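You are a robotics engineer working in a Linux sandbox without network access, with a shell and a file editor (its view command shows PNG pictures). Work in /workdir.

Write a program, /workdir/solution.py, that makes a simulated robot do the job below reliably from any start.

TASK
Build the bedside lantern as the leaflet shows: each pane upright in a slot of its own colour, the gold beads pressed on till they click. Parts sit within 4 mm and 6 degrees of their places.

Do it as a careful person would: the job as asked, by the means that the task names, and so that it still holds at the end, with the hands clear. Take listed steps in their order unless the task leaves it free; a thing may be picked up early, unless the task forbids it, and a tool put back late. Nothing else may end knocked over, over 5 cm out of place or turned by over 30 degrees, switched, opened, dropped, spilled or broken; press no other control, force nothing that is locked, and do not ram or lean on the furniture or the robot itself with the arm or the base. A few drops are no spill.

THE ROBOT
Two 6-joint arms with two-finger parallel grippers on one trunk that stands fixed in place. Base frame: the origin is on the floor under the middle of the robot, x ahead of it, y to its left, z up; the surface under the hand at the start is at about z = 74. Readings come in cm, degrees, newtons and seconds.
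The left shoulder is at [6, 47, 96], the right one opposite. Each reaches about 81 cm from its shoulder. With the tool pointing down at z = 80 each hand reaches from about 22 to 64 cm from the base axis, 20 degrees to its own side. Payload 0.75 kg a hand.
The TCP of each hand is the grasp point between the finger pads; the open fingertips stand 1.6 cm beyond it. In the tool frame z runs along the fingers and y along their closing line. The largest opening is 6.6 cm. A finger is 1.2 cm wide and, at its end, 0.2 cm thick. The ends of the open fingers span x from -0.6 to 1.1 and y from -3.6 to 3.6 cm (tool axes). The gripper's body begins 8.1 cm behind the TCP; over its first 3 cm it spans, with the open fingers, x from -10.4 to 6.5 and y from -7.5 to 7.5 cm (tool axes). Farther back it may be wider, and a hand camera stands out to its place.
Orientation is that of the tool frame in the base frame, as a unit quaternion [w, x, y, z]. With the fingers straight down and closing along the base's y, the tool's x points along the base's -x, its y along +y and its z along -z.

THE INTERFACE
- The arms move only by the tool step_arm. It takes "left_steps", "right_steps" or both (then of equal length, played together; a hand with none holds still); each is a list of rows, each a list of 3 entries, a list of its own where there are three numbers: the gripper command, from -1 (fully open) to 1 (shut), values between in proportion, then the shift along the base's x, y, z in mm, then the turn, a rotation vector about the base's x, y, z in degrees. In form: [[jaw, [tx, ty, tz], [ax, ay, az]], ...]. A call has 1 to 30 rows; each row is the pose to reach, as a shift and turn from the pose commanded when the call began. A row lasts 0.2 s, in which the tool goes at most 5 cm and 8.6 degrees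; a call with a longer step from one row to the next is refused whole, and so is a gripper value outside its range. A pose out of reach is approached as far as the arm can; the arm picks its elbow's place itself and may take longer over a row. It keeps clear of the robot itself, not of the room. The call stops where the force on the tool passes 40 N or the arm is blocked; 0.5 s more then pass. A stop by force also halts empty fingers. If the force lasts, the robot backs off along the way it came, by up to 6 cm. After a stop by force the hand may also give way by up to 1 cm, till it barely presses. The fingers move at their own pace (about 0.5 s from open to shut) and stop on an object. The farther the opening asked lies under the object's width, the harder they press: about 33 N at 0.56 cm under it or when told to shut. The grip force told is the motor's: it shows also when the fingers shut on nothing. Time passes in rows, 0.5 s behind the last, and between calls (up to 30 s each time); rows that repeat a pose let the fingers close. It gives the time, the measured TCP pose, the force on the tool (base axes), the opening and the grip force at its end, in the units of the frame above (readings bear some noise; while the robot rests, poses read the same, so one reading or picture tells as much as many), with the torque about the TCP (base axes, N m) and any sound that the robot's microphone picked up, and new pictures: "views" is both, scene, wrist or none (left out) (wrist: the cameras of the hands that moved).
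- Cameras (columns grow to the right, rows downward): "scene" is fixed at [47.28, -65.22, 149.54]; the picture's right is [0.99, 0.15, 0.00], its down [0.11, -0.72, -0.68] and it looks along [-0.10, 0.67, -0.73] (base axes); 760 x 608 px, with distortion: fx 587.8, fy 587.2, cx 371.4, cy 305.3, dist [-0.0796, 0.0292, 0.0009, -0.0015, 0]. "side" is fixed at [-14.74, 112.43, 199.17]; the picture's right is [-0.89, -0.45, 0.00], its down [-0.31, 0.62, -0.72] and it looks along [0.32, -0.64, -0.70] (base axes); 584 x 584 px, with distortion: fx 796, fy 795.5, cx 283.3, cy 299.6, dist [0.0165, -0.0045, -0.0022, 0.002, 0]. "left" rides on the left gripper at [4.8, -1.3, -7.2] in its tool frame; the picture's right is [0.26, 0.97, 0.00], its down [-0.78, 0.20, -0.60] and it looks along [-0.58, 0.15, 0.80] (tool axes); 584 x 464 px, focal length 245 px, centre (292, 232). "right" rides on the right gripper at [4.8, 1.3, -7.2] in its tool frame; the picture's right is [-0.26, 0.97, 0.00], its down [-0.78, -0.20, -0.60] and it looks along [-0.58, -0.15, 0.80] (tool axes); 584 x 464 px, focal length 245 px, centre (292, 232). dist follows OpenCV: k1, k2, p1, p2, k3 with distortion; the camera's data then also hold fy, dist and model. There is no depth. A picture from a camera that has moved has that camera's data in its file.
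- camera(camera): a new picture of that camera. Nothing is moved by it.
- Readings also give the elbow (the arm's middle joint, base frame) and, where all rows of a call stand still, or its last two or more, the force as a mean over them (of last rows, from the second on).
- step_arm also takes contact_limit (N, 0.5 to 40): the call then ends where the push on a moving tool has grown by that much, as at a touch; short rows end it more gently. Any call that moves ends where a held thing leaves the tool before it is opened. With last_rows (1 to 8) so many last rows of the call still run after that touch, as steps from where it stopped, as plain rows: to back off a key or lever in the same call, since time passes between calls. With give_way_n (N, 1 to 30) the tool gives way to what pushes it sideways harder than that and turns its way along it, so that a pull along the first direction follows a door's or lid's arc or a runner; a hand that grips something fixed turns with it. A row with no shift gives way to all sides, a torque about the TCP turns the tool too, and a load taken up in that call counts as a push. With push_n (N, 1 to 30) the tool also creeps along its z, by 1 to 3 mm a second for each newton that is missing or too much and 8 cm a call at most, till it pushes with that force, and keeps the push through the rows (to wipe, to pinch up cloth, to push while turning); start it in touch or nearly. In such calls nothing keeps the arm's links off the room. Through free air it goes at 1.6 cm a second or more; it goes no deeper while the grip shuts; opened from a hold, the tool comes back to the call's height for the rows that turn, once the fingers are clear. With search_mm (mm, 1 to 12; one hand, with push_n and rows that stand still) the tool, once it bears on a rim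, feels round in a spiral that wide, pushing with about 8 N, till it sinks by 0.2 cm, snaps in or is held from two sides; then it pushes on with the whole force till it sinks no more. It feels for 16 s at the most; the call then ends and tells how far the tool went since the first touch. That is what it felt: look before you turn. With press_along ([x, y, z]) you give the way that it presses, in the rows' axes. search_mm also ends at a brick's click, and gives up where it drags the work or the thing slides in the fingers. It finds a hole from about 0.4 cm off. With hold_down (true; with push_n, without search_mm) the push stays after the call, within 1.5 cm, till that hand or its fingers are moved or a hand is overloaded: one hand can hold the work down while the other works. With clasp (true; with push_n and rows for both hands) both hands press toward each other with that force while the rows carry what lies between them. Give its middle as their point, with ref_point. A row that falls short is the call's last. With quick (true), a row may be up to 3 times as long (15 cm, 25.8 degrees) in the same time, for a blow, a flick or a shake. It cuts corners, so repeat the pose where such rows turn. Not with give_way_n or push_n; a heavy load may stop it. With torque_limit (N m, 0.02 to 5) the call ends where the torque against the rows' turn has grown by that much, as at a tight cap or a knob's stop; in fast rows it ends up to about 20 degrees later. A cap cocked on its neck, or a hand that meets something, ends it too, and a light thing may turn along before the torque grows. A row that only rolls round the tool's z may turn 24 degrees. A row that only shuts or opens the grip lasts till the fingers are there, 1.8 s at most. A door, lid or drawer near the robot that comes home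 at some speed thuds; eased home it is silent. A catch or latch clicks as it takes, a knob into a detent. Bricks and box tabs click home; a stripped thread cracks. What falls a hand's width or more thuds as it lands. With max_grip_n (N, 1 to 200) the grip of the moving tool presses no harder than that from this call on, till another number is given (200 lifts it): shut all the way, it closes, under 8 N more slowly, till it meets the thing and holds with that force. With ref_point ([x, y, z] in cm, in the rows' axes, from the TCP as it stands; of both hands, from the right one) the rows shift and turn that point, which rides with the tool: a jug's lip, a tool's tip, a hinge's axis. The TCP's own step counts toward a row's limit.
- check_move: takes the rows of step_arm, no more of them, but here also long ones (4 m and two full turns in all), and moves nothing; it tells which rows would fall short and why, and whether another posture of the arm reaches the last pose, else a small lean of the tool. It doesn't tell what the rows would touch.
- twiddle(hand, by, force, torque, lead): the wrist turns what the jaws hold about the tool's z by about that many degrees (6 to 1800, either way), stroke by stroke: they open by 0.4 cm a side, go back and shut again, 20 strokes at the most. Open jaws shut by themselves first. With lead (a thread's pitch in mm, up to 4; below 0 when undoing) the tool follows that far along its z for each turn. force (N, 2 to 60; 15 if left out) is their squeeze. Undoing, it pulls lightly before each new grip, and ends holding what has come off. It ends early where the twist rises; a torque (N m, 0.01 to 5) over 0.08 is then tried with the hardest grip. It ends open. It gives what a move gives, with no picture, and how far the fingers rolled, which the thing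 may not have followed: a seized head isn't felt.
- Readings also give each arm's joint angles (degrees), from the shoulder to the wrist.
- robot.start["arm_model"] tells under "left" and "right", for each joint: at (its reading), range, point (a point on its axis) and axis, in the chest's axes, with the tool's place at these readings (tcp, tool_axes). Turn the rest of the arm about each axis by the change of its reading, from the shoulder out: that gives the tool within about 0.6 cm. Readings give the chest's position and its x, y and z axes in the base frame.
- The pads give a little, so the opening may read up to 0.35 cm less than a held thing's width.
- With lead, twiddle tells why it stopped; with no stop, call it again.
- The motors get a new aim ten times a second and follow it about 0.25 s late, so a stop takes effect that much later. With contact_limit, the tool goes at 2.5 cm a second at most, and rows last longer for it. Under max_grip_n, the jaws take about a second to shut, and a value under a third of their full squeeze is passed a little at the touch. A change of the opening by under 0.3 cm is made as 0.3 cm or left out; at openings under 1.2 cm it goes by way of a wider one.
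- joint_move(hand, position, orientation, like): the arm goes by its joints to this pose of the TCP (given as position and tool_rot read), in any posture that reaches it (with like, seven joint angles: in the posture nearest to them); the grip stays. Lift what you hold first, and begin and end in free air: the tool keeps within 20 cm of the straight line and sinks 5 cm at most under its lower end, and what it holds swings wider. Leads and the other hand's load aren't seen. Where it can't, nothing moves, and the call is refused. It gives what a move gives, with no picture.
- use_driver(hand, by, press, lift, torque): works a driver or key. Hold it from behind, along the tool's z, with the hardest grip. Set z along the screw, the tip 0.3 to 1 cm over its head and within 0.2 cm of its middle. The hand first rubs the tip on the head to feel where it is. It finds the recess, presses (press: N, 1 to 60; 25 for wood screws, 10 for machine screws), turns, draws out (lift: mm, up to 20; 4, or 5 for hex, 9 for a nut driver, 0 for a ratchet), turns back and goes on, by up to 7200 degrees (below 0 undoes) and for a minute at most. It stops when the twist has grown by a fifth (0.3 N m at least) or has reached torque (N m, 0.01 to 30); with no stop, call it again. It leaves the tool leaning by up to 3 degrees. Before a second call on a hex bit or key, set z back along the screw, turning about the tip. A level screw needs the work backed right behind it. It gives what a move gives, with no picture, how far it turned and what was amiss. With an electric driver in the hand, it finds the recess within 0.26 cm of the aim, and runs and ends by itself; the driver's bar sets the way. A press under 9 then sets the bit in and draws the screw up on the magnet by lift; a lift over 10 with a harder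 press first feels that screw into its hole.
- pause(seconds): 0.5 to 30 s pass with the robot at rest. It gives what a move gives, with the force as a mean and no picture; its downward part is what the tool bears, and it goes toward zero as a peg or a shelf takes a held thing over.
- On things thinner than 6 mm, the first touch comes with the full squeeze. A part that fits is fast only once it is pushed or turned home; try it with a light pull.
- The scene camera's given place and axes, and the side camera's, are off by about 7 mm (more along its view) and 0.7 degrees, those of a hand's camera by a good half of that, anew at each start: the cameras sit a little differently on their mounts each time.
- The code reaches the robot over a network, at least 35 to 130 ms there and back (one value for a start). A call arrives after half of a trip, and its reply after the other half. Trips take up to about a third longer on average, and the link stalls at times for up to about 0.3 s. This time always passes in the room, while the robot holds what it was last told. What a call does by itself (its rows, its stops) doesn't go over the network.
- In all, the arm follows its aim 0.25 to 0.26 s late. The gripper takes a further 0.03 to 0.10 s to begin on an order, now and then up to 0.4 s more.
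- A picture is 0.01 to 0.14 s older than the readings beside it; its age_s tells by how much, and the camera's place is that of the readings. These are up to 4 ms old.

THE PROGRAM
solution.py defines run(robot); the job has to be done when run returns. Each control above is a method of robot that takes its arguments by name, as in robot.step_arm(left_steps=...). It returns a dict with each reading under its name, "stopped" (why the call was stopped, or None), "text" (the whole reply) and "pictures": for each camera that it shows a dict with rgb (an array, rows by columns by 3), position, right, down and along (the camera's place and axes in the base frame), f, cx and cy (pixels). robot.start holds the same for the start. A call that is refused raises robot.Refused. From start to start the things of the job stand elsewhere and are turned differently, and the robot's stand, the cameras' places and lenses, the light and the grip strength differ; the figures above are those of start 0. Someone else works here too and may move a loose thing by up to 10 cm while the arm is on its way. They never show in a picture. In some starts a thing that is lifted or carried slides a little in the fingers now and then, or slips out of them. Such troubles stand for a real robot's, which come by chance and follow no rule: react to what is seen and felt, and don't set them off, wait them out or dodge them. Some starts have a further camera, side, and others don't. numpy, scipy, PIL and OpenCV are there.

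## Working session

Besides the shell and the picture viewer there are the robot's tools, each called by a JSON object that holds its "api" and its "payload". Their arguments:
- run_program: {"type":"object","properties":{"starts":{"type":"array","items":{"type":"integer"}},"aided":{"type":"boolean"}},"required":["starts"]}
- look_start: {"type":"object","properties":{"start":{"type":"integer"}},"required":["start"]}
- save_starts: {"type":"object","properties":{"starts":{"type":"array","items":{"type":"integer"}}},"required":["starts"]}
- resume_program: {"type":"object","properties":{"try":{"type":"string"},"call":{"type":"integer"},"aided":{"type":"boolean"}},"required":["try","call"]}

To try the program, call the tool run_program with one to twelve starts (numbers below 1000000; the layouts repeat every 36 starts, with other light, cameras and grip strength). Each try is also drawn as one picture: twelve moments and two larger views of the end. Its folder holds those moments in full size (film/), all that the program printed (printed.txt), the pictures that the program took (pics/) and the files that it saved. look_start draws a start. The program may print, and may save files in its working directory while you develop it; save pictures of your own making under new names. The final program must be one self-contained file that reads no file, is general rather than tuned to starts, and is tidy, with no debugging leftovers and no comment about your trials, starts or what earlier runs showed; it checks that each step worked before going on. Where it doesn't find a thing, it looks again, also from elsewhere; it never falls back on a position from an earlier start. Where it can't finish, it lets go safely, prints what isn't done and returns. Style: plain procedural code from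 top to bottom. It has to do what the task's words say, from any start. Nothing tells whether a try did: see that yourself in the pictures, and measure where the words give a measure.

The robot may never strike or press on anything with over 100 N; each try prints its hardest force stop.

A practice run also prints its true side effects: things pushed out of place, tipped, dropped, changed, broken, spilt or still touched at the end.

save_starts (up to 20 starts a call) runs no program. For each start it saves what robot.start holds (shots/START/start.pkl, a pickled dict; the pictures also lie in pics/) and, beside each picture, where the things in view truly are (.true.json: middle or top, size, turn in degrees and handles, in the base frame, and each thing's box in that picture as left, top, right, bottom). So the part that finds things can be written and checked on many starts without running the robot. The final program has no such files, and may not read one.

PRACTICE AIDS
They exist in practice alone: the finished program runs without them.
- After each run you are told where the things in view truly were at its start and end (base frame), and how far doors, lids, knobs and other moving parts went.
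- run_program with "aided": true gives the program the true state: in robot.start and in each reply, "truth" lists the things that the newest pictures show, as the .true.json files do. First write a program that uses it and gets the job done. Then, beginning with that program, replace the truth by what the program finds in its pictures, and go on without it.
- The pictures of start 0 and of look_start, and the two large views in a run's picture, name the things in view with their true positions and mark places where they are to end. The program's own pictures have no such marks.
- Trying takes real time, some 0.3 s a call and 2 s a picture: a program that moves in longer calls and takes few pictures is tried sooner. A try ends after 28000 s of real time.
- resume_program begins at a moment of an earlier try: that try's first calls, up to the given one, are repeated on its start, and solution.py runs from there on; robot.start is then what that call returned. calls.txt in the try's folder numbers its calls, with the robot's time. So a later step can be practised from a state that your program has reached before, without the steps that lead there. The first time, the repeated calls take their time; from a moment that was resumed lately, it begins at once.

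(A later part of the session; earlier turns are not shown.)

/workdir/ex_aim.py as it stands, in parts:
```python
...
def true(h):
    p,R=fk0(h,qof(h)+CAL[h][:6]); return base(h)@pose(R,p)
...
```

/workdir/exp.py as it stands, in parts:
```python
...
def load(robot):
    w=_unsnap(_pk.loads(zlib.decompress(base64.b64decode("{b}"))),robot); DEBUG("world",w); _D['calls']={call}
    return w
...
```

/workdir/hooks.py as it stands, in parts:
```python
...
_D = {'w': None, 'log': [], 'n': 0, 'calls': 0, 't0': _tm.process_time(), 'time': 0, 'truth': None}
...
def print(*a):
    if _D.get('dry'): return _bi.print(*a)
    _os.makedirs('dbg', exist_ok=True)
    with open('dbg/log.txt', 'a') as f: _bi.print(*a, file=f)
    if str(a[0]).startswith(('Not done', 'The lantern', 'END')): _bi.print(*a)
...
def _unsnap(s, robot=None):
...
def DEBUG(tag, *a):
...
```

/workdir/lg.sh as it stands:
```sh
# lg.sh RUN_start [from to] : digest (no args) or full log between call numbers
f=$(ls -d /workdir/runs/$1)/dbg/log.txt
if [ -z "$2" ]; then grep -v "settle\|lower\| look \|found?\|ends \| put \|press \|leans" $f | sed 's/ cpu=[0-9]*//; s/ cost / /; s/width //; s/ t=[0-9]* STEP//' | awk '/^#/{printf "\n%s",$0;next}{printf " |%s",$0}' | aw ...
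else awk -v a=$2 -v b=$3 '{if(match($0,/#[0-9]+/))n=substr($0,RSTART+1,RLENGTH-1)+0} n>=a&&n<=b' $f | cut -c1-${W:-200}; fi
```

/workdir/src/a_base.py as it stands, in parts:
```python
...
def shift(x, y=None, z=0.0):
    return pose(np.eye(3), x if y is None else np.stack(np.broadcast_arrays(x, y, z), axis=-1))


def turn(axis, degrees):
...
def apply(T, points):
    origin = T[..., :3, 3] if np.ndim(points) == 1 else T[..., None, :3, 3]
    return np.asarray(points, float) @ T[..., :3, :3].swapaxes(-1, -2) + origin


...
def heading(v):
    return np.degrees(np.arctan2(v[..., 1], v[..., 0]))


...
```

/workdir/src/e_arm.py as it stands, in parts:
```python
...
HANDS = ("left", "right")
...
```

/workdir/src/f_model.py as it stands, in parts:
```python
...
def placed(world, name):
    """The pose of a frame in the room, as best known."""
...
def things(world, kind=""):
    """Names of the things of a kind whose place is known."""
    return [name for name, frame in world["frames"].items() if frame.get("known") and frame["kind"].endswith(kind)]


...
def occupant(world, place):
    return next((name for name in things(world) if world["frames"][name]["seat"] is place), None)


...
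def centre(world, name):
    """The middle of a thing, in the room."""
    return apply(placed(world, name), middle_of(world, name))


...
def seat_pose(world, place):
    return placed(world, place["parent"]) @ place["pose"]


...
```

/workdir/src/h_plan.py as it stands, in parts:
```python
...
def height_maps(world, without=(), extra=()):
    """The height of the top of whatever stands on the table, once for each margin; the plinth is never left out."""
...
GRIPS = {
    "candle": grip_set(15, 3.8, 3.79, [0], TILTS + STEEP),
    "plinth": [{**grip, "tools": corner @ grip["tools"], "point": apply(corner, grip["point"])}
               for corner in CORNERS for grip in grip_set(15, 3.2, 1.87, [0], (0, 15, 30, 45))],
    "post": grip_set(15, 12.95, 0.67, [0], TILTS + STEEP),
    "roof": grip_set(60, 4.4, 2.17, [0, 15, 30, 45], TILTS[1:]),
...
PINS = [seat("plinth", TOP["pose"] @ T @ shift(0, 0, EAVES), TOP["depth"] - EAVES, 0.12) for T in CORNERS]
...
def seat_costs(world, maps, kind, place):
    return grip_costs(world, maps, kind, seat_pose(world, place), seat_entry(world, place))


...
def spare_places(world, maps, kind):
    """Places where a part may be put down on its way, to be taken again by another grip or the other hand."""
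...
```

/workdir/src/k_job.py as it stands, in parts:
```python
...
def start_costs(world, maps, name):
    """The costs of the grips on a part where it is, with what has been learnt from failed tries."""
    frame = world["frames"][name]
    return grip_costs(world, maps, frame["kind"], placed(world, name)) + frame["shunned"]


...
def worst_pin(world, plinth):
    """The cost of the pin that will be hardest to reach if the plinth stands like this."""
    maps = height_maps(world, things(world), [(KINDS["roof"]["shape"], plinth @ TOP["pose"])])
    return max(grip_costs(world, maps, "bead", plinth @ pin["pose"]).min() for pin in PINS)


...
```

```bash
cd /workdir && cat src/d_kit.py src/e_arm.py
```

```text
# ---------------------------------------------------------------- the kit; each part's origin is the middle of its foot

WOOD, STAND, CLOTH, WAX = (150, 110, 70), (105, 72, 42), (184, 161, 135), (208, 181, 143)
RED, BRASS, GOLD, DARK, GREY = (108, 49, 35), (175, 115, 35), (150, 100, 22), (36, 13, 3), (45, 42, 40)
FRAME = {"blue": (70, 97, 148), "orange": (220, 117, 45), "green": (88, 130, 65)}
WINDOW = {"blue": (190, 200, 205), "orange": (255, 195, 120), "green": (205, 215, 140)}
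TABLE_HEIGHT, BOARD_THICKNESS = 74.0, 0.6
BOARD_X, BOARD_Y = (-19.97, 12.86), (-41.8, 41.8)
DECK, SOCKET_RIM, RING_RIM = 2.02, 3.75, 2.73
PANE_HEIGHT, SHOULDER_HEIGHT, POST_HEIGHT, EAVES, BEAD_LENGTH = 11.53, 11.77, 14.1, 0.52, 2.37
CORNERS = turn("z", 30 + 60 * np.arange(6)) @ shift(7.793, 0)
SIDES = turn("z", 60 * np.arange(6)) @ shift(6.751, 0)
SIDE_COLOURS = ["blue", "orange", "green"] * 2
POST_STANDS = shift(-13.0, -15 - 4.4 * np.arange(6))
PANE_STANDS = shift(np.repeat([-9.5, 5.5], 3), np.tile([18.0, 27.0, 36.0], 2))
STAND_COLOURS = ["orange", "blue", "green", "blue", "green", "orange"]


def disc(T, radius, height, colour):
    """A thin disc on a surface: the opening of a hole, or a face that catches the light."""
    return solid(apply(T, lathe([(radius, height - 0.01), (radius, height + 0.01)])), colour)


def board_shape():
    """The board with its stands and pegs, the table under it and the room that the leaflet takes behind it."""
    solids = [solid(box(BOARD_X, BOARD_Y, (-BOARD_THICKNESS, 0)), WOOD),
              solid(box((-24, 45), (-58, 58), (-4, -BOARD_THICKNESS)), CLOTH, edges=False)]
    solids += [solid(box((x, x + 6), (-24, 24), (-BOARD_THICKNESS, z)), CLOTH, edges=False) for x, z in ((17, 11), (23, 22), (29, 32))]
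    solids += [solid(apply(T, lathe([(1.18, 0), (1.18, 1.68)], 16)), STAND) for T in POST_STANDS]
    solids += [solid(apply(T, box((-0.68, 0.68), (-2.3, 2.3), (0, 1.2))), STAND) for T in PANE_STANDS]
    solids += [solid(lathe([(0.3, 0), (0.3, 0.6)], 8) + (-14.5, 4.18 * k - 10, 0), STAND, edges=False) for k in range(6)]
    return shape(solids)


def plinth_shape():
    solids = [solid(lathe([(9.64, 0.5), (9.75, 0.72), (9.75, 1.8), (9.64, DECK)], 6), RED),
              solid(lathe([(2.324, DECK), (2.324, RING_RIM)], 32), BRASS), disc(np.eye(4), 1.978, RING_RIM, RED)]
    for corner, side, colour in zip(CORNERS, SIDES, SIDE_COLOURS):
        solids += [solid(apply(corner, lathe([(0.937, DECK), (0.937, SOCKET_RIM)])), BRASS),
                   disc(corner, 0.614, SOCKET_RIM, DARK)]
        solids += [solid(apply(side, box((0.285 * s, 0.692 * s), (-2.29, 2.29), (DECK, 3.19))), FRAME[colour])
                   for s in (-1, 1)]
    return shape(solids)


def candle_shape():
    return shape([solid(lathe([(1.896, 0), (1.896, 4.95)]), WAX), disc(np.eye(4), 1.9, 4.96, (255, 238, 200)),
                  solid(lathe([(0.2, 4.96), (0.4, 5.8), (0.08, 6.8)], 12), (225, 145, 50))])


def pane_shape(colour):
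    return shape([solid(box((-0.259, 0.259), (-2.816, 2.816), (0, PANE_HEIGHT)), FRAME[colour]),
                  solid(box((-0.265, 0.265), (-2.453, 2.453), (3.2, 11.167)), WINDOW[colour]),
                  solid(box((-0.265, 0.265), (-2.453, 2.453), (2.6, 3.2)), WINDOW[colour], edges=False)])


def post_shape():
    return shape([solid(lathe([(0.41, 0), (0.565, 0.12), (0.565, 1.77)]), RED),
                  solid(lathe([(0.825, 1.77), (0.825, SHOULDER_HEIGHT)]), RED),
                  solid(lathe([(0.335, SHOULDER_HEIGHT), (0.335, 13.59), (0.147, POST_HEIGHT)], 16), RED)])


def roof_shape():
    solids = [solid(lathe(profile, 6), RED) for profile in
              ([(9.574, 0), (9.574, EAVES)], [(6.22, EAVES), (3.13, 1.52)], [(3.13, 1.52), (1.17, 3.21)])]
    solids.append(solid(lathe([(1.087, 3.21), (1.087, 5.14), (0.59, 5.65)]), BRASS))
    return shape(solids + [disc(corner, 0.457, EAVES, DARK) for corner in CORNERS])


def bead_shape():
    return shape([solid(lathe([(0.78, 0), (0.875, 0.2), (0.875, 1.63), (0.8, 1.94), (0.55, BEAD_LENGTH)]), GOLD),
                  disc(np.eye(4), 0.375, 0, DARK)])


def lying(height, middle):
    """A part on its side with its middle over the origin."""
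    return shift(-middle, 0, height) @ turn("y", 90)


# period: the turn about its own axis after which a part looks the same; rests: the ways it can lie on a flat top
KINDS = {
    "board": {"shape": board_shape(), "colour": WOOD, "period": 360, "rests": [np.eye(4)]},
    "plinth": {"shape": plinth_shape(), "colour": RED, "period": 180, "rests": [np.eye(4)]},
    "candle": {"shape": candle_shape(), "colour": WAX, "period": 15, "rests": [np.eye(4), lying(1.9, 2.5)]},
    "post": {"shape": post_shape(), "colour": RED, "period": 15, "rests": [lying(0.825, 6.8)]},
    "roof": {"shape": roof_shape(), "colour": RED, "period": 60, "rests": [np.eye(4)]},
    "bead": {"shape": bead_shape(), "colour": GOLD, "period": 15, "rests": [lying(0.875, 1.15), np.eye(4)]},
    **{colour + " pane": {"shape": pane_shape(colour), "colour": FRAME[colour], "period": 180, "rests": [lying(0.26, 5.8)]}
       for colour in FRAME}}


# ---------------------------------------------------------------- the arms

HANDS = ("left", "right")
OTHER = {"left": "right", "right": "left"}
SHOULDER = {"left": np.array([6.0, 47.0, 96.0]), "right": np.array([6.0, -47.0, 96.0])}
ELBOW_OFFSET, UPPER_ARM, FOREARM, WRIST = 5.955, 30.0, 30.0, 19.97
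JOINT_AXES = "zyyzyz"
LINKS = shift(np.array([[0, 0, 0], [0, 0, 0], [ELBOW_OFFSET, 0, UPPER_ARM], [0, 0, FOREARM], [0, 0, 0], [0, 0, 0]], float))
JOINT_LOW, JOINT_HIGH = np.array([-100, -60, 24, -135, 10, -165]), np.array([100, 68.5, 145, 135, 120, 165])
JOINT_LEEWAY = np.array([8, 1.5, 8, 20, 5, 8])  # how far a correction may go past the limits that plans keep to
FINGERS_DOWN = turn("y", 180)
WIDEST = 6.6
TIP = np.array([0.88, 0, 1.45])  # where shut fingers that slant down touch a top

FINGER = np.vstack([box((-0.17, 0.83), (0, 0.13), (1.65,)), box((-2.6, 2.3), (0.6, 2.6), (-4.6, -7.1))])
GRIPPER_BOXES = [((-1.75, 1.6), (-7.5, 7.5), (-9.6, -7.1)), ((-11.8, 0), (-2.6, 2.6), (-15, -10.3)),
                 ((-2.7, 2.7), (-2.7, 2.7), (-22, -9.6)), ((2, 6.6), (-2.5, 2.5), (-10.3, -7.6))]
FINGER_SHAPES = [shape([solid(FINGER * (1, side, 1), GREY, edges=False)]) for side in (1, -1)]
GRIPPER_SHAPE = shape([solid(box(*b), GREY, edges=False) for b in GRIPPER_BOXES])
LINK_SHAPE = shape([solid(box((-3.5, 3.5), (-3.5, 3.5), (-3, FOREARM)), GREY, edges=False)])
ROBOT_DECK = shape([solid(box((-20, 18.5), (-65, 65), (78, 84.5)), GREY, edges=False)])


def chain(joints):
    """The frames of the six joints and of the tool, from the shoulder."""
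    frames, T = [], np.eye(4)
    for k, axis in enumerate(JOINT_AXES):
        T = T @ LINKS[k] @ turn(axis, joints[..., k])
        frames.append(T)
    return frames + [T @ shift(0, 0, WRIST)]


def solve_joints(T):
    """Joint angles, elbow up, for tool poses given from the shoulder; an arm that is too short comes out straight."""
    wrist = T[..., :3, 3] - WRIST * T[..., :3, 2]
    upper, lean = np.hypot(ELBOW_OFFSET, UPPER_ARM), np.arctan2(ELBOW_OFFSET, UPPER_ARM)
    bend = np.arccos(np.clip((np.sum(wrist ** 2, axis=-1) - upper ** 2 - FOREARM ** 2) / (2 * upper * FOREARM), -1, 1))
    slope = np.arctan2(np.hypot(wrist[..., 0], wrist[..., 1]), wrist[..., 2])
    shoulder = np.degrees(slope - np.arctan2(FOREARM * np.sin(bend), upper + FOREARM * np.cos(bend)) - lean)
    waist, elbow = heading(wrist), np.degrees(bend + lean)
    M = turn("y", -shoulder - elbow) @ turn("z", -waist) @ T
    return np.stack([waist, shoulder, elbow, heading(M[..., :2, 2]), np.degrees(np.arccos(np.clip(M[..., 2, 2], -1, 1))),
                     np.degrees(np.arctan2(M[..., 2, 1], -M[..., 2, 0]))], axis=-1)


def within_limits(joints, leeway=0):
    return np.all((joints > JOINT_LOW - leeway) & (joints < JOINT_HIGH + leeway), axis=-1)
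```

```bash
cd /workdir && sed -n 175,307p src/h_plan.py; N=22 W=230 sh lg.sh 051_start98 | grep -v "^$" | sed 's/| lean[^|]*//g'
```

```text
def seat_costs(world, maps, kind, place):
    return grip_costs(world, maps, kind, seat_pose(world, place), seat_entry(world, place))


def load_stances(world, maps, hand, place):
    """Rates the ways to put the held part in a place: costs, rises, and the turns of the part that they stand for."""
    name = world[hand]["holds"]
    turns = turn("z", np.arange(0, 360, kind_of(world, name)["period"]))
    tools = turns @ relative(world, hand, name)
    return *stances(world, maps, hand, world["frames"][name]["kind"], seat_pose(world, place), tools,
                    world[hand]["grip"]["opening"], seat_entry(world, place)), turns


def spare_places(world, maps, kind):
    """Places where a part may be put down on its way, to be taken again by another grip or the other hand."""
    holes = {"post": SOCKETS + STANDS["post"], "pane": SLOTS + STANDS["pane"]}
    places = [place for place in holes.get(kind.split()[-1], []) if occupant(world, place) is None]
    board = placed(world, "board")
    spots = shift(*np.reshape(np.meshgrid(np.arange(-17.5, 10, 1.5), np.arange(-36, 37, 1.5)), (2, -1)))
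    for rest in KINDS[kind]["rests"]:
        radius = np.linalg.norm(apply(rest, PART_SKINS[kind])[:, :2], axis=1).max()
        footprint = np.vstack([lathe([(r, MARGINS[TRAVEL][1] + 0.3)], 16) for r in np.linspace(0, radius + 0.5, 6)])
        free = spots[intrusion(maps, TRAVEL, apply(board @ spots, footprint)).max(-1) < 0]
        free = free[(free[:, 0, 3] > BOARD_X[0] + radius) & (np.abs(free[:, 1, 3]) > 12 * (kind == "bead"))]
        far = np.array([np.linalg.norm((board @ free)[:, :2, 3] - SHOULDER[hand][:2], axis=1) for hand in HANDS])
        for k in {*np.abs(far - 44).argmin(1), far.max(0).argmin()} if len(free) else ():
            if rest[2, 2] > 0.5:
                places.append(seat("board", free[k] @ rest))
            else:
                places += [seat("board", free[k] @ turn("z", yaw) @ rest, toll=6.0) for yaw in range(0, 360, 45)]
    return places


def next_leg(world, maps, kind, start, finish, spares, direct=True):
    """The first leg of the cheapest way from the start's grips to the finish's, by way of up to two spare places.

    Returns the cost of the whole way, the hand, the grip, and the spare place where the leg ends, if any.
    """
    ends, rest = [finish], [0 if direct else np.inf]
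    if spares:
        between = np.array([seat_costs(world, maps, kind, spare) for spare in spares])
        tolls = np.array([spare["toll"] for spare in spares])
        onward = tolls + (between + finish).min((1, 2))
        ends += list(between)
        rest += list(np.minimum(onward, tolls + ((between[:, None] + between).min((2, 3)) + onward).min(1)))
    costs = start + np.array(ends) + np.array(rest)[:, None, None]
    end, hand, grip = np.unravel_index(costs.argmin(), costs.shape)
    return costs.min(), HANDS[hand], GRIPS[kind][grip], ([None] + spares)[end]


# ---------------------------------------------------------------- paths and viewpoints

PARKED = {hand: np.array([side * -20.0, -38, 126, 0, 72, 0]) for hand, side in zip(HANDS, (1, -1))}


def is_parked(world, hand):
    return np.abs(world[hand]["joints"] - PARKED[hand]).max() < 5


def raised(world, hand, joints, height):
    """Joint angles with the tool at least this high, and drawn in as far as the arm's reach demands."""
    T = arm_frames(world, hand, joints)[6]
    inward = unit((SHOULDER[hand] - T[:3, 3]) * (1, 1, 0)) * np.arange(20.0)[:, None]
    options = joints_for(world, hand, shift(inward + UP * max(height - T[2, 3], 0)) @ T)
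    lifted = options[np.argmax(options[:, 2] > min(joints[2], 34) - 0.5)]
    return lifted if within_limits(lifted) and abs(lifted[3] - joints[3]) < 45 else np.r_[lifted[:3], joints[3:]]


def through(waypoints, pace=1.0):
    """Joint angles in short even steps from the first waypoint through the others."""
    steps = []
    for a, b in zip(waypoints, waypoints[1:]):
        fine = chain(np.linspace(a, b, 9))[6]
        moves = untwist(inverse(fine[:-1]) @ fine[1:]).reshape(8, 2, 3)
        count = max(8 * np.max(np.linalg.norm(moves, axis=2) / (3.0, 6.0)), np.abs(b - a).max() / 7) / pace
        if np.abs(b - a).max() > 0.01:
            steps += list(np.linspace(a, b, int(count) + 2)[1:])
    return np.array(steps or waypoints[-1:])


def ways(world, hand, goal):
    """Lists of waypoints worth trying: ever higher, straight or by the parking place, then with a step aside first."""
    start = world[hand]["joints"]
    for between in ([], [PARKED[hand]]):
        for height in (0, 86, 90, 95, 100, 106, 112, 118):
            yield [start, *(raised(world, hand, joints, height) for joints in (start, *between, goal)), goal]
    for aside in start + world["random"].normal(size=(30, 6)) * (8, 8, 8, 4, 4, 0):
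        if within_limits(aside):
            yield [start, aside, *(raised(world, hand, joints, 103) for joints in (aside, goal)), goal]


def route(world, maps, hand, goal, margin=TRAVEL):
    """Steps in joint angles that take the hand and its load to the goal, over things and past the other arm."""
    other, here = (loaded_points(world, arm, world[arm]["joints"]) for arm in (OTHER[hand], hand))
    excused, room = max(intrusion(maps, margin, here).max(), 0), min(clearance(here, other) - 0.3, 1.5 + 0.7 * margin)
    is_far = np.linalg.norm((chain(goal)[6] - world[hand]["read"])[:2, 3]) > 5
    for way in ways(world, hand, goal):
        first, across = through(way[:2]), through(way[1:-1])
        steps = np.vstack([first, across, through(way[-2:])])
        points, number = loaded_points(world, hand, steps), np.arange(len(steps)) - len(first)
        is_low = is_far and points[(number >= 0) & (number < len(across)), :, 2].min() < TABLE_HEIGHT + 8
        is_clear = np.all(intrusion(maps, margin, points).max(-1) < 0.3 + excused * (number < 0))
        if is_clear and not is_low and clearance(points, other).min() > room:
            return steps
    return None


def viewpoints(world, maps, hand, target, wish):
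    """Joint angles from which the hand's camera sees the target, and how far each is from the wish.

    The wish is (azimuth, elevation, distance, roll) of the line of sight; an azimuth may be given with alternatives.
    """
    views = np.reshape(np.meshgrid(np.arange(-180, 180, 15), (20, 32, 45, 58, 72), (15, 19, 24, 30, 37),
                                   (0, 60, -60, 150, -150)), (4, -1))
    mount = world["frames"][hand + " camera"]["pose"]
    along = mount[:3, :3] @ unit(np.array([0, -0.35, 1]))
    across = unit(np.cross((0, 1, 0), along))
    sight = pose(np.array([across, np.cross(along, across), along]).T, mount[:3, 3])
    tools = (shift(target) @ turn("z", views[0]) @ turn("y", views[1] - 90) @ FINGERS_DOWN @ turn("z", views[3])
             @ shift(0, 0, -views[2]) @ inverse(sight))
    joints = joints_for(world, hand, tools)
    cost = (np.min(wrap(views[0] - np.reshape(wish[0], (-1, 1))) ** 2, axis=0) / 35 ** 2 + ((views[1] - wish[1]) / 25) ** 2
            + ((views[2] - wish[2]) / 9) ** 2 + (wrap(views[3] - wish[3]) / 70) ** 2 + 0.5 * strain(joints))
    k = np.flatnonzero(within_limits(joints) & (tools[:, 0, 3] > 22))
    k = k[np.argsort(cost[k])][:250]
    k = k[intrusion(maps, TRAVEL, loaded_points(world, hand, joints[k], WIDEST)).max(-1) < -0.5]
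    return joints[k], cost[k]


def hidden_share(world, hand, joints, points, bodies):
    """The share of the points that the bodies would hide from the hand's camera."""
    eye = apply(arm_frames(world, hand, joints)[6], world["frames"][hand + " camera"]["pose"][:3, 3])
    return np.mean(cast(bodies, eye, unit(points - eye))[0] < np.linalg.norm(points - eye, axis=1) - 1.5)
#246 blue pane slot0 | plan pane 2 3.26 left 0.52 tilt 68 -> slot5
#280 blue pane slot0 | plan pane 1 3.26 left 5.63 tilt -60 -> slot0 |The blue pane met the rim; aiming again.
#336 orange pane slot1 | plan pane 4 5.92 left 5.63 tilt 30 -> stand2
#365 orange pane slot1 | plan pane 4 2.41 left 0.52 tilt 60 -> slot2
#406 orange pane slot1 | inspect pane 2 right | plan pane 5 2.65 left 5.63 tilt 45 -> slot1 |The orange pane met the rim; aiming again. |The orange pane met the rim; aiming again.
#473 post socket0 | plan post 0 3.66 right 0.67 tilt 60 -> socket4
#510 post socket0 | plan post 1 3.13 right 0.67 tilt -75 -> socket5
#549 post socket0 | plan post 1 2.13 right 0.67 tilt 60 -> socket5
  (x2)
#660 post socket1 | plan post 4 0.11 right 0.67 tilt 30 -> socket2 |The post met the rim; aiming again.
#716 post socket1 | plan post 5 0.11 right 0.67 tilt 30 -> socket1
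#750 roof top | plan roof 0.26 right 2.17 tilt 45 -> top
#786 bead pin0 | plan bead 5 3.97 right 1.75 tilt -75 -> pin3 |   #823 step_arm: heard: snap
#828 bead pin0 | plan bead 4 26.05 right 2.37 tilt -117 -> spare[ -8. -35.   1.]
#854 bead pin0 | plan bead 4 0.76 right 1.75 tilt 60 -> pin2 |   #885 step_arm: heard: snap
#890 bead pin0 | plan bead 2 26.17 right 2.37 tilt -180 -> spare[ -7. -37.   1.]
#916 bead pin0 | plan bead 2 0.57 right 1.75 tilt 52 -> pin1 |   #947 step_arm: heard: snap
#952 bead pin0 | plan bead 1 1.51 left 1.75 tilt 75 -> pin5 |   #990 step_arm: heard: snap
#995 bead pin0 | plan bead 3 6.70 left 2.37 tilt -180 -> spare[-19.  32.   1.]
#1022 bead pin0 | plan bead 3 0.39 left 1.75 tilt 52 -> pin0 |   #1053 step_arm: heard: snap
#1058 bead pin4 | plan bead 0 26.35 left 2.37 tilt -180 -> spare[-18.  16.   1.]
#1084 bead pin4 |Not done: bead. |END t=1516 calls=1088
```

```bash
cd /workdir && export OMP_NUM_THREADS=1 OPENBLAS_NUM_THREADS=1 && cat > w98.py <<'E'
from lib import *
import lib
exec(open('hooks.py').read().split('def DEBUG')[0],lib.__dict__); lib._D['dry']=True
for c in (786,828,1058,1084):
    w=lib._unsnap(pickle.load(open(f'runs/051_start98/dbg/step{c:04d}.pkl','rb')))
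    print(c,'plinth',placed(w,'plinth')[:3,3],heading(placed(w,'plinth')[:3,0]),'board',placed(w,'board')[:3,3],heading(placed(w,'board')[:3,0]))
    maps=height_maps(w)
    for k,p in enumerate(PINS):
        if occupant(w,p) is None:
            f=seat_costs(w,maps,'bead',p); print(' pin',k,seat_pose(w,p)[:3,3],f.min(1),f.argmin(1))
    for h in HANDS: print(h,w['error'][w['frames'][h+' joints']['slot']],w['error'][w['frames'][h+' base']['slot']])
print(seat_costs(w,maps,'bead',PINS[4])); print(centre(w,'bead 0'),placed(w,'bead 0')[:3,2]); print(start_costs(w,height_maps(w,['bead 0']),'bead 0'))
for sp in spare_places(w,maps,'bead'): print(sp['pose'][:3,3],sp['pose'][:3,2],seat_costs(w,maps,'bead',sp).min(1))
E
python3 w98.py; grep -n "drag\|has moved" runs/051_start98/dbg/log.txt | head
```

```text
786 plinth [59.61 -6.54 74.63] 98.03625775106917 board [61.44 -6.01 74.64] -1.3736896832582595
 pin 0 [54.81 -0.4  88.94] [0.03 0.07] [7 7]
 pin 1 [51.9  -7.63 88.95] [0.17 0.  ] [8 6]
 pin 2 [ 56.7  -13.76  88.95] [ inf 0.01] [0 6]
 pin 3 [ 64.42 -12.68  88.94] [ inf 0.04] [0 7]
 pin 4 [67.33 -5.45 88.94] [inf inf] [0 0]
 pin 5 [62.53  0.69 88.94] [0.25 4.37] [8 0]
left [ 0.54  0.21  0.   -2.25 -0.36  3.4 ] [ 0.04 -0.   -0.03 -0.27 -0.23  0.14]
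right [ 0.56  0.49 -0.2  -2.49 -0.11  0.98] [-0.11  0.03  0.   -0.11 -0.41  0.14]
828 plinth [59.6  -6.57 74.63] 98.67334952445125 board [61.44 -6.01 74.64] -1.3763949834262796
 pin 0 [54.73 -0.48 88.93] [0.03 0.07] [7 7]
 pin 1 [51.89 -7.74 88.94] [0.17 0.  ] [8 6]
 pin 2 [ 56.76 -13.82  88.94] [ inf 0.01] [0 6]
 pin 4 [67.3  -5.39 88.94] [  inf 19.39] [0 8]
 pin 5 [62.43  0.7  88.94] [0.24 4.18] [8 0]
left [ 0.54  0.2   0.   -2.25 -0.36  3.4 ] [ 0.04  0.   -0.03 -0.26 -0.23  0.13]
right [ 0.58  0.47 -0.18 -2.48 -0.11  0.98] [-0.09  0.03 -0.01 -0.12 -0.41  0.14]
1058 plinth [59.61 -6.6  74.64] 98.24012665936232 board [61.43 -6.04 74.63] -1.4047476290746015
 pin 4 [67.35 -5.49 88.94] [ inf 19.3] [0 8]
left [ 0.52  0.2   0.01 -2.25 -0.36  3.4 ] [ 0.06 -0.01  0.01 -0.25 -0.2   0.13]
right [ 0.56  0.61 -0.19 -2.49 -0.11  0.97] [-0.12  0.01 -0.02 -0.03 -0.49  0.14]
1084 plinth [59.35 -6.5  74.64] 98.44966571904614 board [61.43 -6.05 74.63] -1.410545309209726
 pin 4 [67.1  -5.35 88.93] [inf inf] [0 0]
left [ 0.52  0.2   0.01 -2.25 -0.37  3.4 ] [ 0.06 -0.01  0.02 -0.25 -0.19  0.13]
right [ 0.56  0.61 -0.19 -2.49 -0.11  0.97] [-0.12  0.01 -0.02 -0.03 -0.49  0.14]
[[inf inf inf inf inf inf inf inf inf inf inf inf inf inf inf inf inf inf inf inf inf]
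 [inf inf inf inf inf inf inf inf inf inf inf inf inf inf inf inf inf inf inf inf inf]]
[44.44  9.28 75.47] [-0.02 -1.   -0.01]
[[ inf  inf  inf  inf  inf  inf  inf  inf  inf  inf  inf 1.36 1.12 1.29 0.76 0.62 0.82 1.23 1.97 0.32 0.31]
 [ inf 0.52  inf  inf  inf  inf  inf  inf 0.57  inf  inf  inf  inf  inf  inf  inf  inf  inf  inf  inf  inf]]
[ -8.15 -36.     0.88] [1. 0. 0.] [ inf 0.15]
[ -7.81 -36.81   0.88] [0.71 0.71 0.  ] [ inf 0.15]
[ -7.   -37.15   0.88] [0. 1. 0.] [ inf 0.15]
[ -6.19 -36.81   0.88] [-0.71  0.71  0.  ] [ inf 0.15]
[ -5.85 -36.     0.88] [-1.  0.  0.] [ inf 0.15]
[ -6.19 -35.19   0.88] [-0.71 -0.71  0.  ] [ inf 0.15]
[ -7.   -34.85   0.88] [-0. -1.  0.] [ inf 0.15]
[ -7.81 -35.19   0.88] [ 0.71 -0.71  0.  ] [ inf 0.15]
[-18.65  21.     0.88] [1. 0. 0.] [0.15  inf]
[-18.31  20.19   0.88] [0.71 0.71 0.  ] [0.15  inf]
[-17.5   19.85   0.88] [0. 1. 0.] [0.15  inf]
[-16.69  20.19   0.88] [-0.71  0.71  0.  ] [0.15  inf]
[-16.35  21.     0.88] [-1.  0.  0.] [0.15  inf]
[-16.69  21.81   0.88] [-0.71 -0.71  0.  ] [ 0.15 18.63]
[-17.5   22.15   0.88] [-0. -1.  0.] [0.15  inf]
[-18.31  21.81   0.88] [ 0.71 -0.71  0.  ] [0.15  inf]
[-18.65  31.5    0.88] [1. 0. 0.] [0.14  inf]
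[-18.31  30.69   0.88] [0.71 0.71 0.  ] [0.15  inf]
[-17.5   30.35   0.88] [0. 1. 0.] [0.15  inf]
[-16.69  30.69   0.88] [-0.71  0.71  0.  ] [0.15  inf]
[-16.35  31.5    0.88] [-1.  0.  0.] [0.15  inf]
[-16.69  32.31   0.88] [-0.71 -0.71  0.  ] [0.15  inf]
[-17.5   32.65   0.88] [-0. -1.  0.] [0.15  inf]
[-18.31  32.31   0.88] [ 0.71 -0.71  0.  ] [0.15  inf]
[-17.5  21.    0. ] [0. 0. 1.] [0.06 0.99]
[-17.5 -18.    0. ] [0. 0. 1.] [ inf 0.08]
[-17.5  31.5   0. ] [0. 0. 1.] [0.08  inf]
57: drag [ inf  inf  inf 6.43 5.   5.1  2.45 4.58 3.27 4.41 2.77 3.02 2.98 4.95 3.83] [-3.29  1.2   0.  ] 34.33481134595842
```

```bash
cd /workdir && export OMP_NUM_THREADS=1 OPENBLAS_NUM_THREADS=1 && sed -n 55,85p runs/051_start98/dbg/log.txt | cut -c1-170; ls runs/051_start98/dbg/step* | head -4; python3 - <<'E'
import json,glob
for s in range(36):
    t=json.load(open(glob.glob(f'/workdir/shots/{s}/pics/*scene.true.json')[0]))
    t=t if isinstance(t,list) else t.get('things',t)
    for x in t:
        if 'plinth' in x['name'] and x['centre'][0]>54: print(s,x['centre'],x.get('yaw',x.get('turn')),end=' | ')
E
```

```text
    ends bead 3 left  [ 0.63  0.61 34.    0.55] 5.1
  #48 look left  n12 mean 0.60 LOW bead 4 0.00/59
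 drag [ inf  inf  inf 6.43 5.   5.1  2.45 4.58 3.27 4.41 2.77 3.02 2.98 4.95 3.83] [-3.29  1.2   0.  ] 34.33481134595842
    ends bead 4 right [-0.83  0.   28.    0.04] 1.8
  #52 look right n8 mean 0.58 LOW bead 4 0.07/47
    settle [ 0.13 -0.11 -0.2 ]
    ends bead 4 right [-0.88  0.   29.    0.04] 1.8
The bead is not where it was.
  #54 look right n8 mean 0.55 LOW bead 4 0.03/40
    settle [0.12 0.07 0.04]
    settle [0.04 0.03 0.18]
  #57 look right n7 mean 0.60
    settle [-0.09 -0.06 -0.34]
    settle [-0.17  0.    0.01]
    settle [-0.08  0.02 -0.03]
    found? bead 4 right 0.70 0.65/36 [46.05  4.49 75.48]
  #64 look right n10 mean 0.62
 put plinth [ 0.62 -0.08 -0.03 -0.02  0.18  5.57] plinth [-1.81 -0.61  0.02 -0.2   0.19 99.18]
#64 t=131 cpu=10 STEP candle ring
  #65 look scene n19 mean 0.65
 inspect bead 4 left
    ends bead 1 left  [ 0.46  0.46 30.    0.58] 4.1
    ends bead 4 left  [ 0.66  0.77 24.    0.66] 2.6
  #68 look left  n11 mean 0.63
 plan candle cost 0.51 right width 3.79 tilt 45 -> ring
  #74 look right n2 mean 0.72
    settle [0.13 0.1  0.23]
  #76 look right n2 mean 0.73
    settle [ 0.02 -0.02 -0.01]
  #78 look right n2 mean 0.73
    settle [ 0.01  0.03 -0.12]
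runs/051_start98/dbg/step0045.pkl
runs/051_start98/dbg/step0064.pkl
runs/051_start98/dbg/step0105.pkl
runs/051_start98/dbg/step0140.pkl
2 [56.4, 4.6, 76.5] -91.0 | 7 [56.5, -2.0, 76.5] -90.0 | 15 [56.5, 3.0, 76.5] -90.0 | 16 [57.0, 8.2, 76.5] 91.0 | 21 [55.4, -5.7, 76.5] -89.0 | 23 [56.0, 8.3, 76.5] -90.0 | 24 [56.5, 8.0, 76.5] -90.0 | 26 [62.2, -7.3, 76.5] 3.0 | 27 [55.3, 9.1, 76.5] 84.0 | 28 [55.6, 9.5, 76.5] -89.0 | 30 [56.5, 8.0, 76.5] -90.0 | 32 [55.1, 3.8, 76.5] -91.0 | 34 [56.5, 3.0, 76.5] -90.0 | 35 [61.5, -7.0, 76.5] -90.0 | 
```

```bash
cd /workdir && export OMP_NUM_THREADS=1 OPENBLAS_NUM_THREADS=1 && cat > w98.py <<'E'
from lib import *
import lib,time
exec(open('hooks.py').read().split('def DEBUG')[0],lib.__dict__); lib._D['dry']=True
w=lib._unsnap(pickle.load(open(f'runs/051_start98/dbg/step0045.pkl','rb')))
P=placed(w,'plinth'); print(P[:3,3],heading(P[:3,0])); print([centre(w,b).round(1) for b in things(w,'bead')])
c=start_costs(w,height_maps(w),'plinth'); print(c.reshape(2,6,4), [round(heading(P[:3,:3]@g['point'])) for g in GRIPS['plinth'][::4]])
t=time.time()
for L in (2.5,3.5,4.3):
  for a in (120,140,160,180,200,220,240):
    print(L,a,np.array([worst_pin(w,shift(apply(turn('z',a),(L,0,0)))@P@turn('z',y)) for y in (-20,-15,-10,-5,0,5,10,15,20)]).round(1))
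print((time.time()-t)/189)
E
python3 w98.py
```

```text
[62.24 -7.55 74.63] 93.13255861449309
[array([48.2,  0. , 75.5]), array([45. , 10.6, 75.5]), array([ 52.2, -20.6,  75.4]), array([39.9,  5.5, 74.8]), array([43.8,  2.5, 75.5]), array([ 54.2, -27.1,  75.5])]
[[[  inf   inf   inf   inf]
  [  inf   inf   inf   inf]
  [  inf   inf   inf   inf]
  [  inf   inf   inf   inf]
  [  inf   inf   inf   inf]
  [  inf   inf   inf   inf]]

 [[  inf   inf 18.67 17.36]
  [  inf 17.48 16.73 17.03]
  [  inf 17.46 16.71 17.  ]
  [  inf   inf 17.77 17.67]
  [  inf   inf   inf   inf]
  [  inf   inf   inf   inf]]] [123, -177, -117, -57, 3, 63]
2.5 120 [1.8 1.9 2.9 4.1 inf inf inf inf inf]
2.5 140 [ 1.6  1.1  2.1  1.6  4.8  inf  inf  inf 20.6]
2.5 160 [ 1.8  1.2  1.1  2.6  2.1  inf  inf  inf 20.9]
2.5 180 [2.2 1.4 1.1 1.9 3.1 5.1 inf inf inf]
2.5 200 [2.7 1.9 1.5 1.6 1.5 4.6 inf inf inf]
2.5 220 [3.4 2.5 2.  1.7 3.  4.4 inf inf inf]
2.5 240 [21.5  3.7  2.7  2.3  3.4 17.6  inf  inf  inf]
3.5 120 [1.1 1.8 2.8 4.  inf inf inf inf 5. ]
3.5 140 [1.  0.8 1.6 2.8 4.  inf inf inf 4.4]
3.5 160 [1.1 0.8 0.7 1.6 1.5 4.6 inf inf 4.7]
3.5 180 [ 1.4  1.1  0.8  0.9  2.3  3.5 18.5  4.   4.4]
3.5 200 [2.2 1.5 1.2 0.9 1.8 3.3 4.7 4.5 4.5]
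3.5 220 [3.2 2.4 2.  1.5 2.  1.9 4.4 4.3 4.4]
3.5 240 [19.1  3.9  2.9  2.4  2.8  4.2  5.   3.6  4. ]
4.3 120 [ 0.9  1.8  2.8  3.9  inf  inf  inf 19.7  3.8]
4.3 140 [ 0.9  0.5  1.2  2.6  3.6 19.7  inf  4.9  3.6]
4.3 160 [ 0.9  0.6  0.4  1.   1.2  3.6 18.8  5.2  3.8]
4.3 180 [1.1 0.8 0.7 0.5 1.3 2.9 4.4 2.9 4.3]
4.3 200 [1.9 1.3 1.  0.8 0.9 2.4 2.2 2.3 3.7]
4.3 220 [3.1 2.3 2.  1.4 1.2 2.8 3.3 2.3 3.6]
4.3 240 [4.  3.8 3.2 2.5 1.9 3.4 2.5 3.8 4.1]
0.08373097011021205
```

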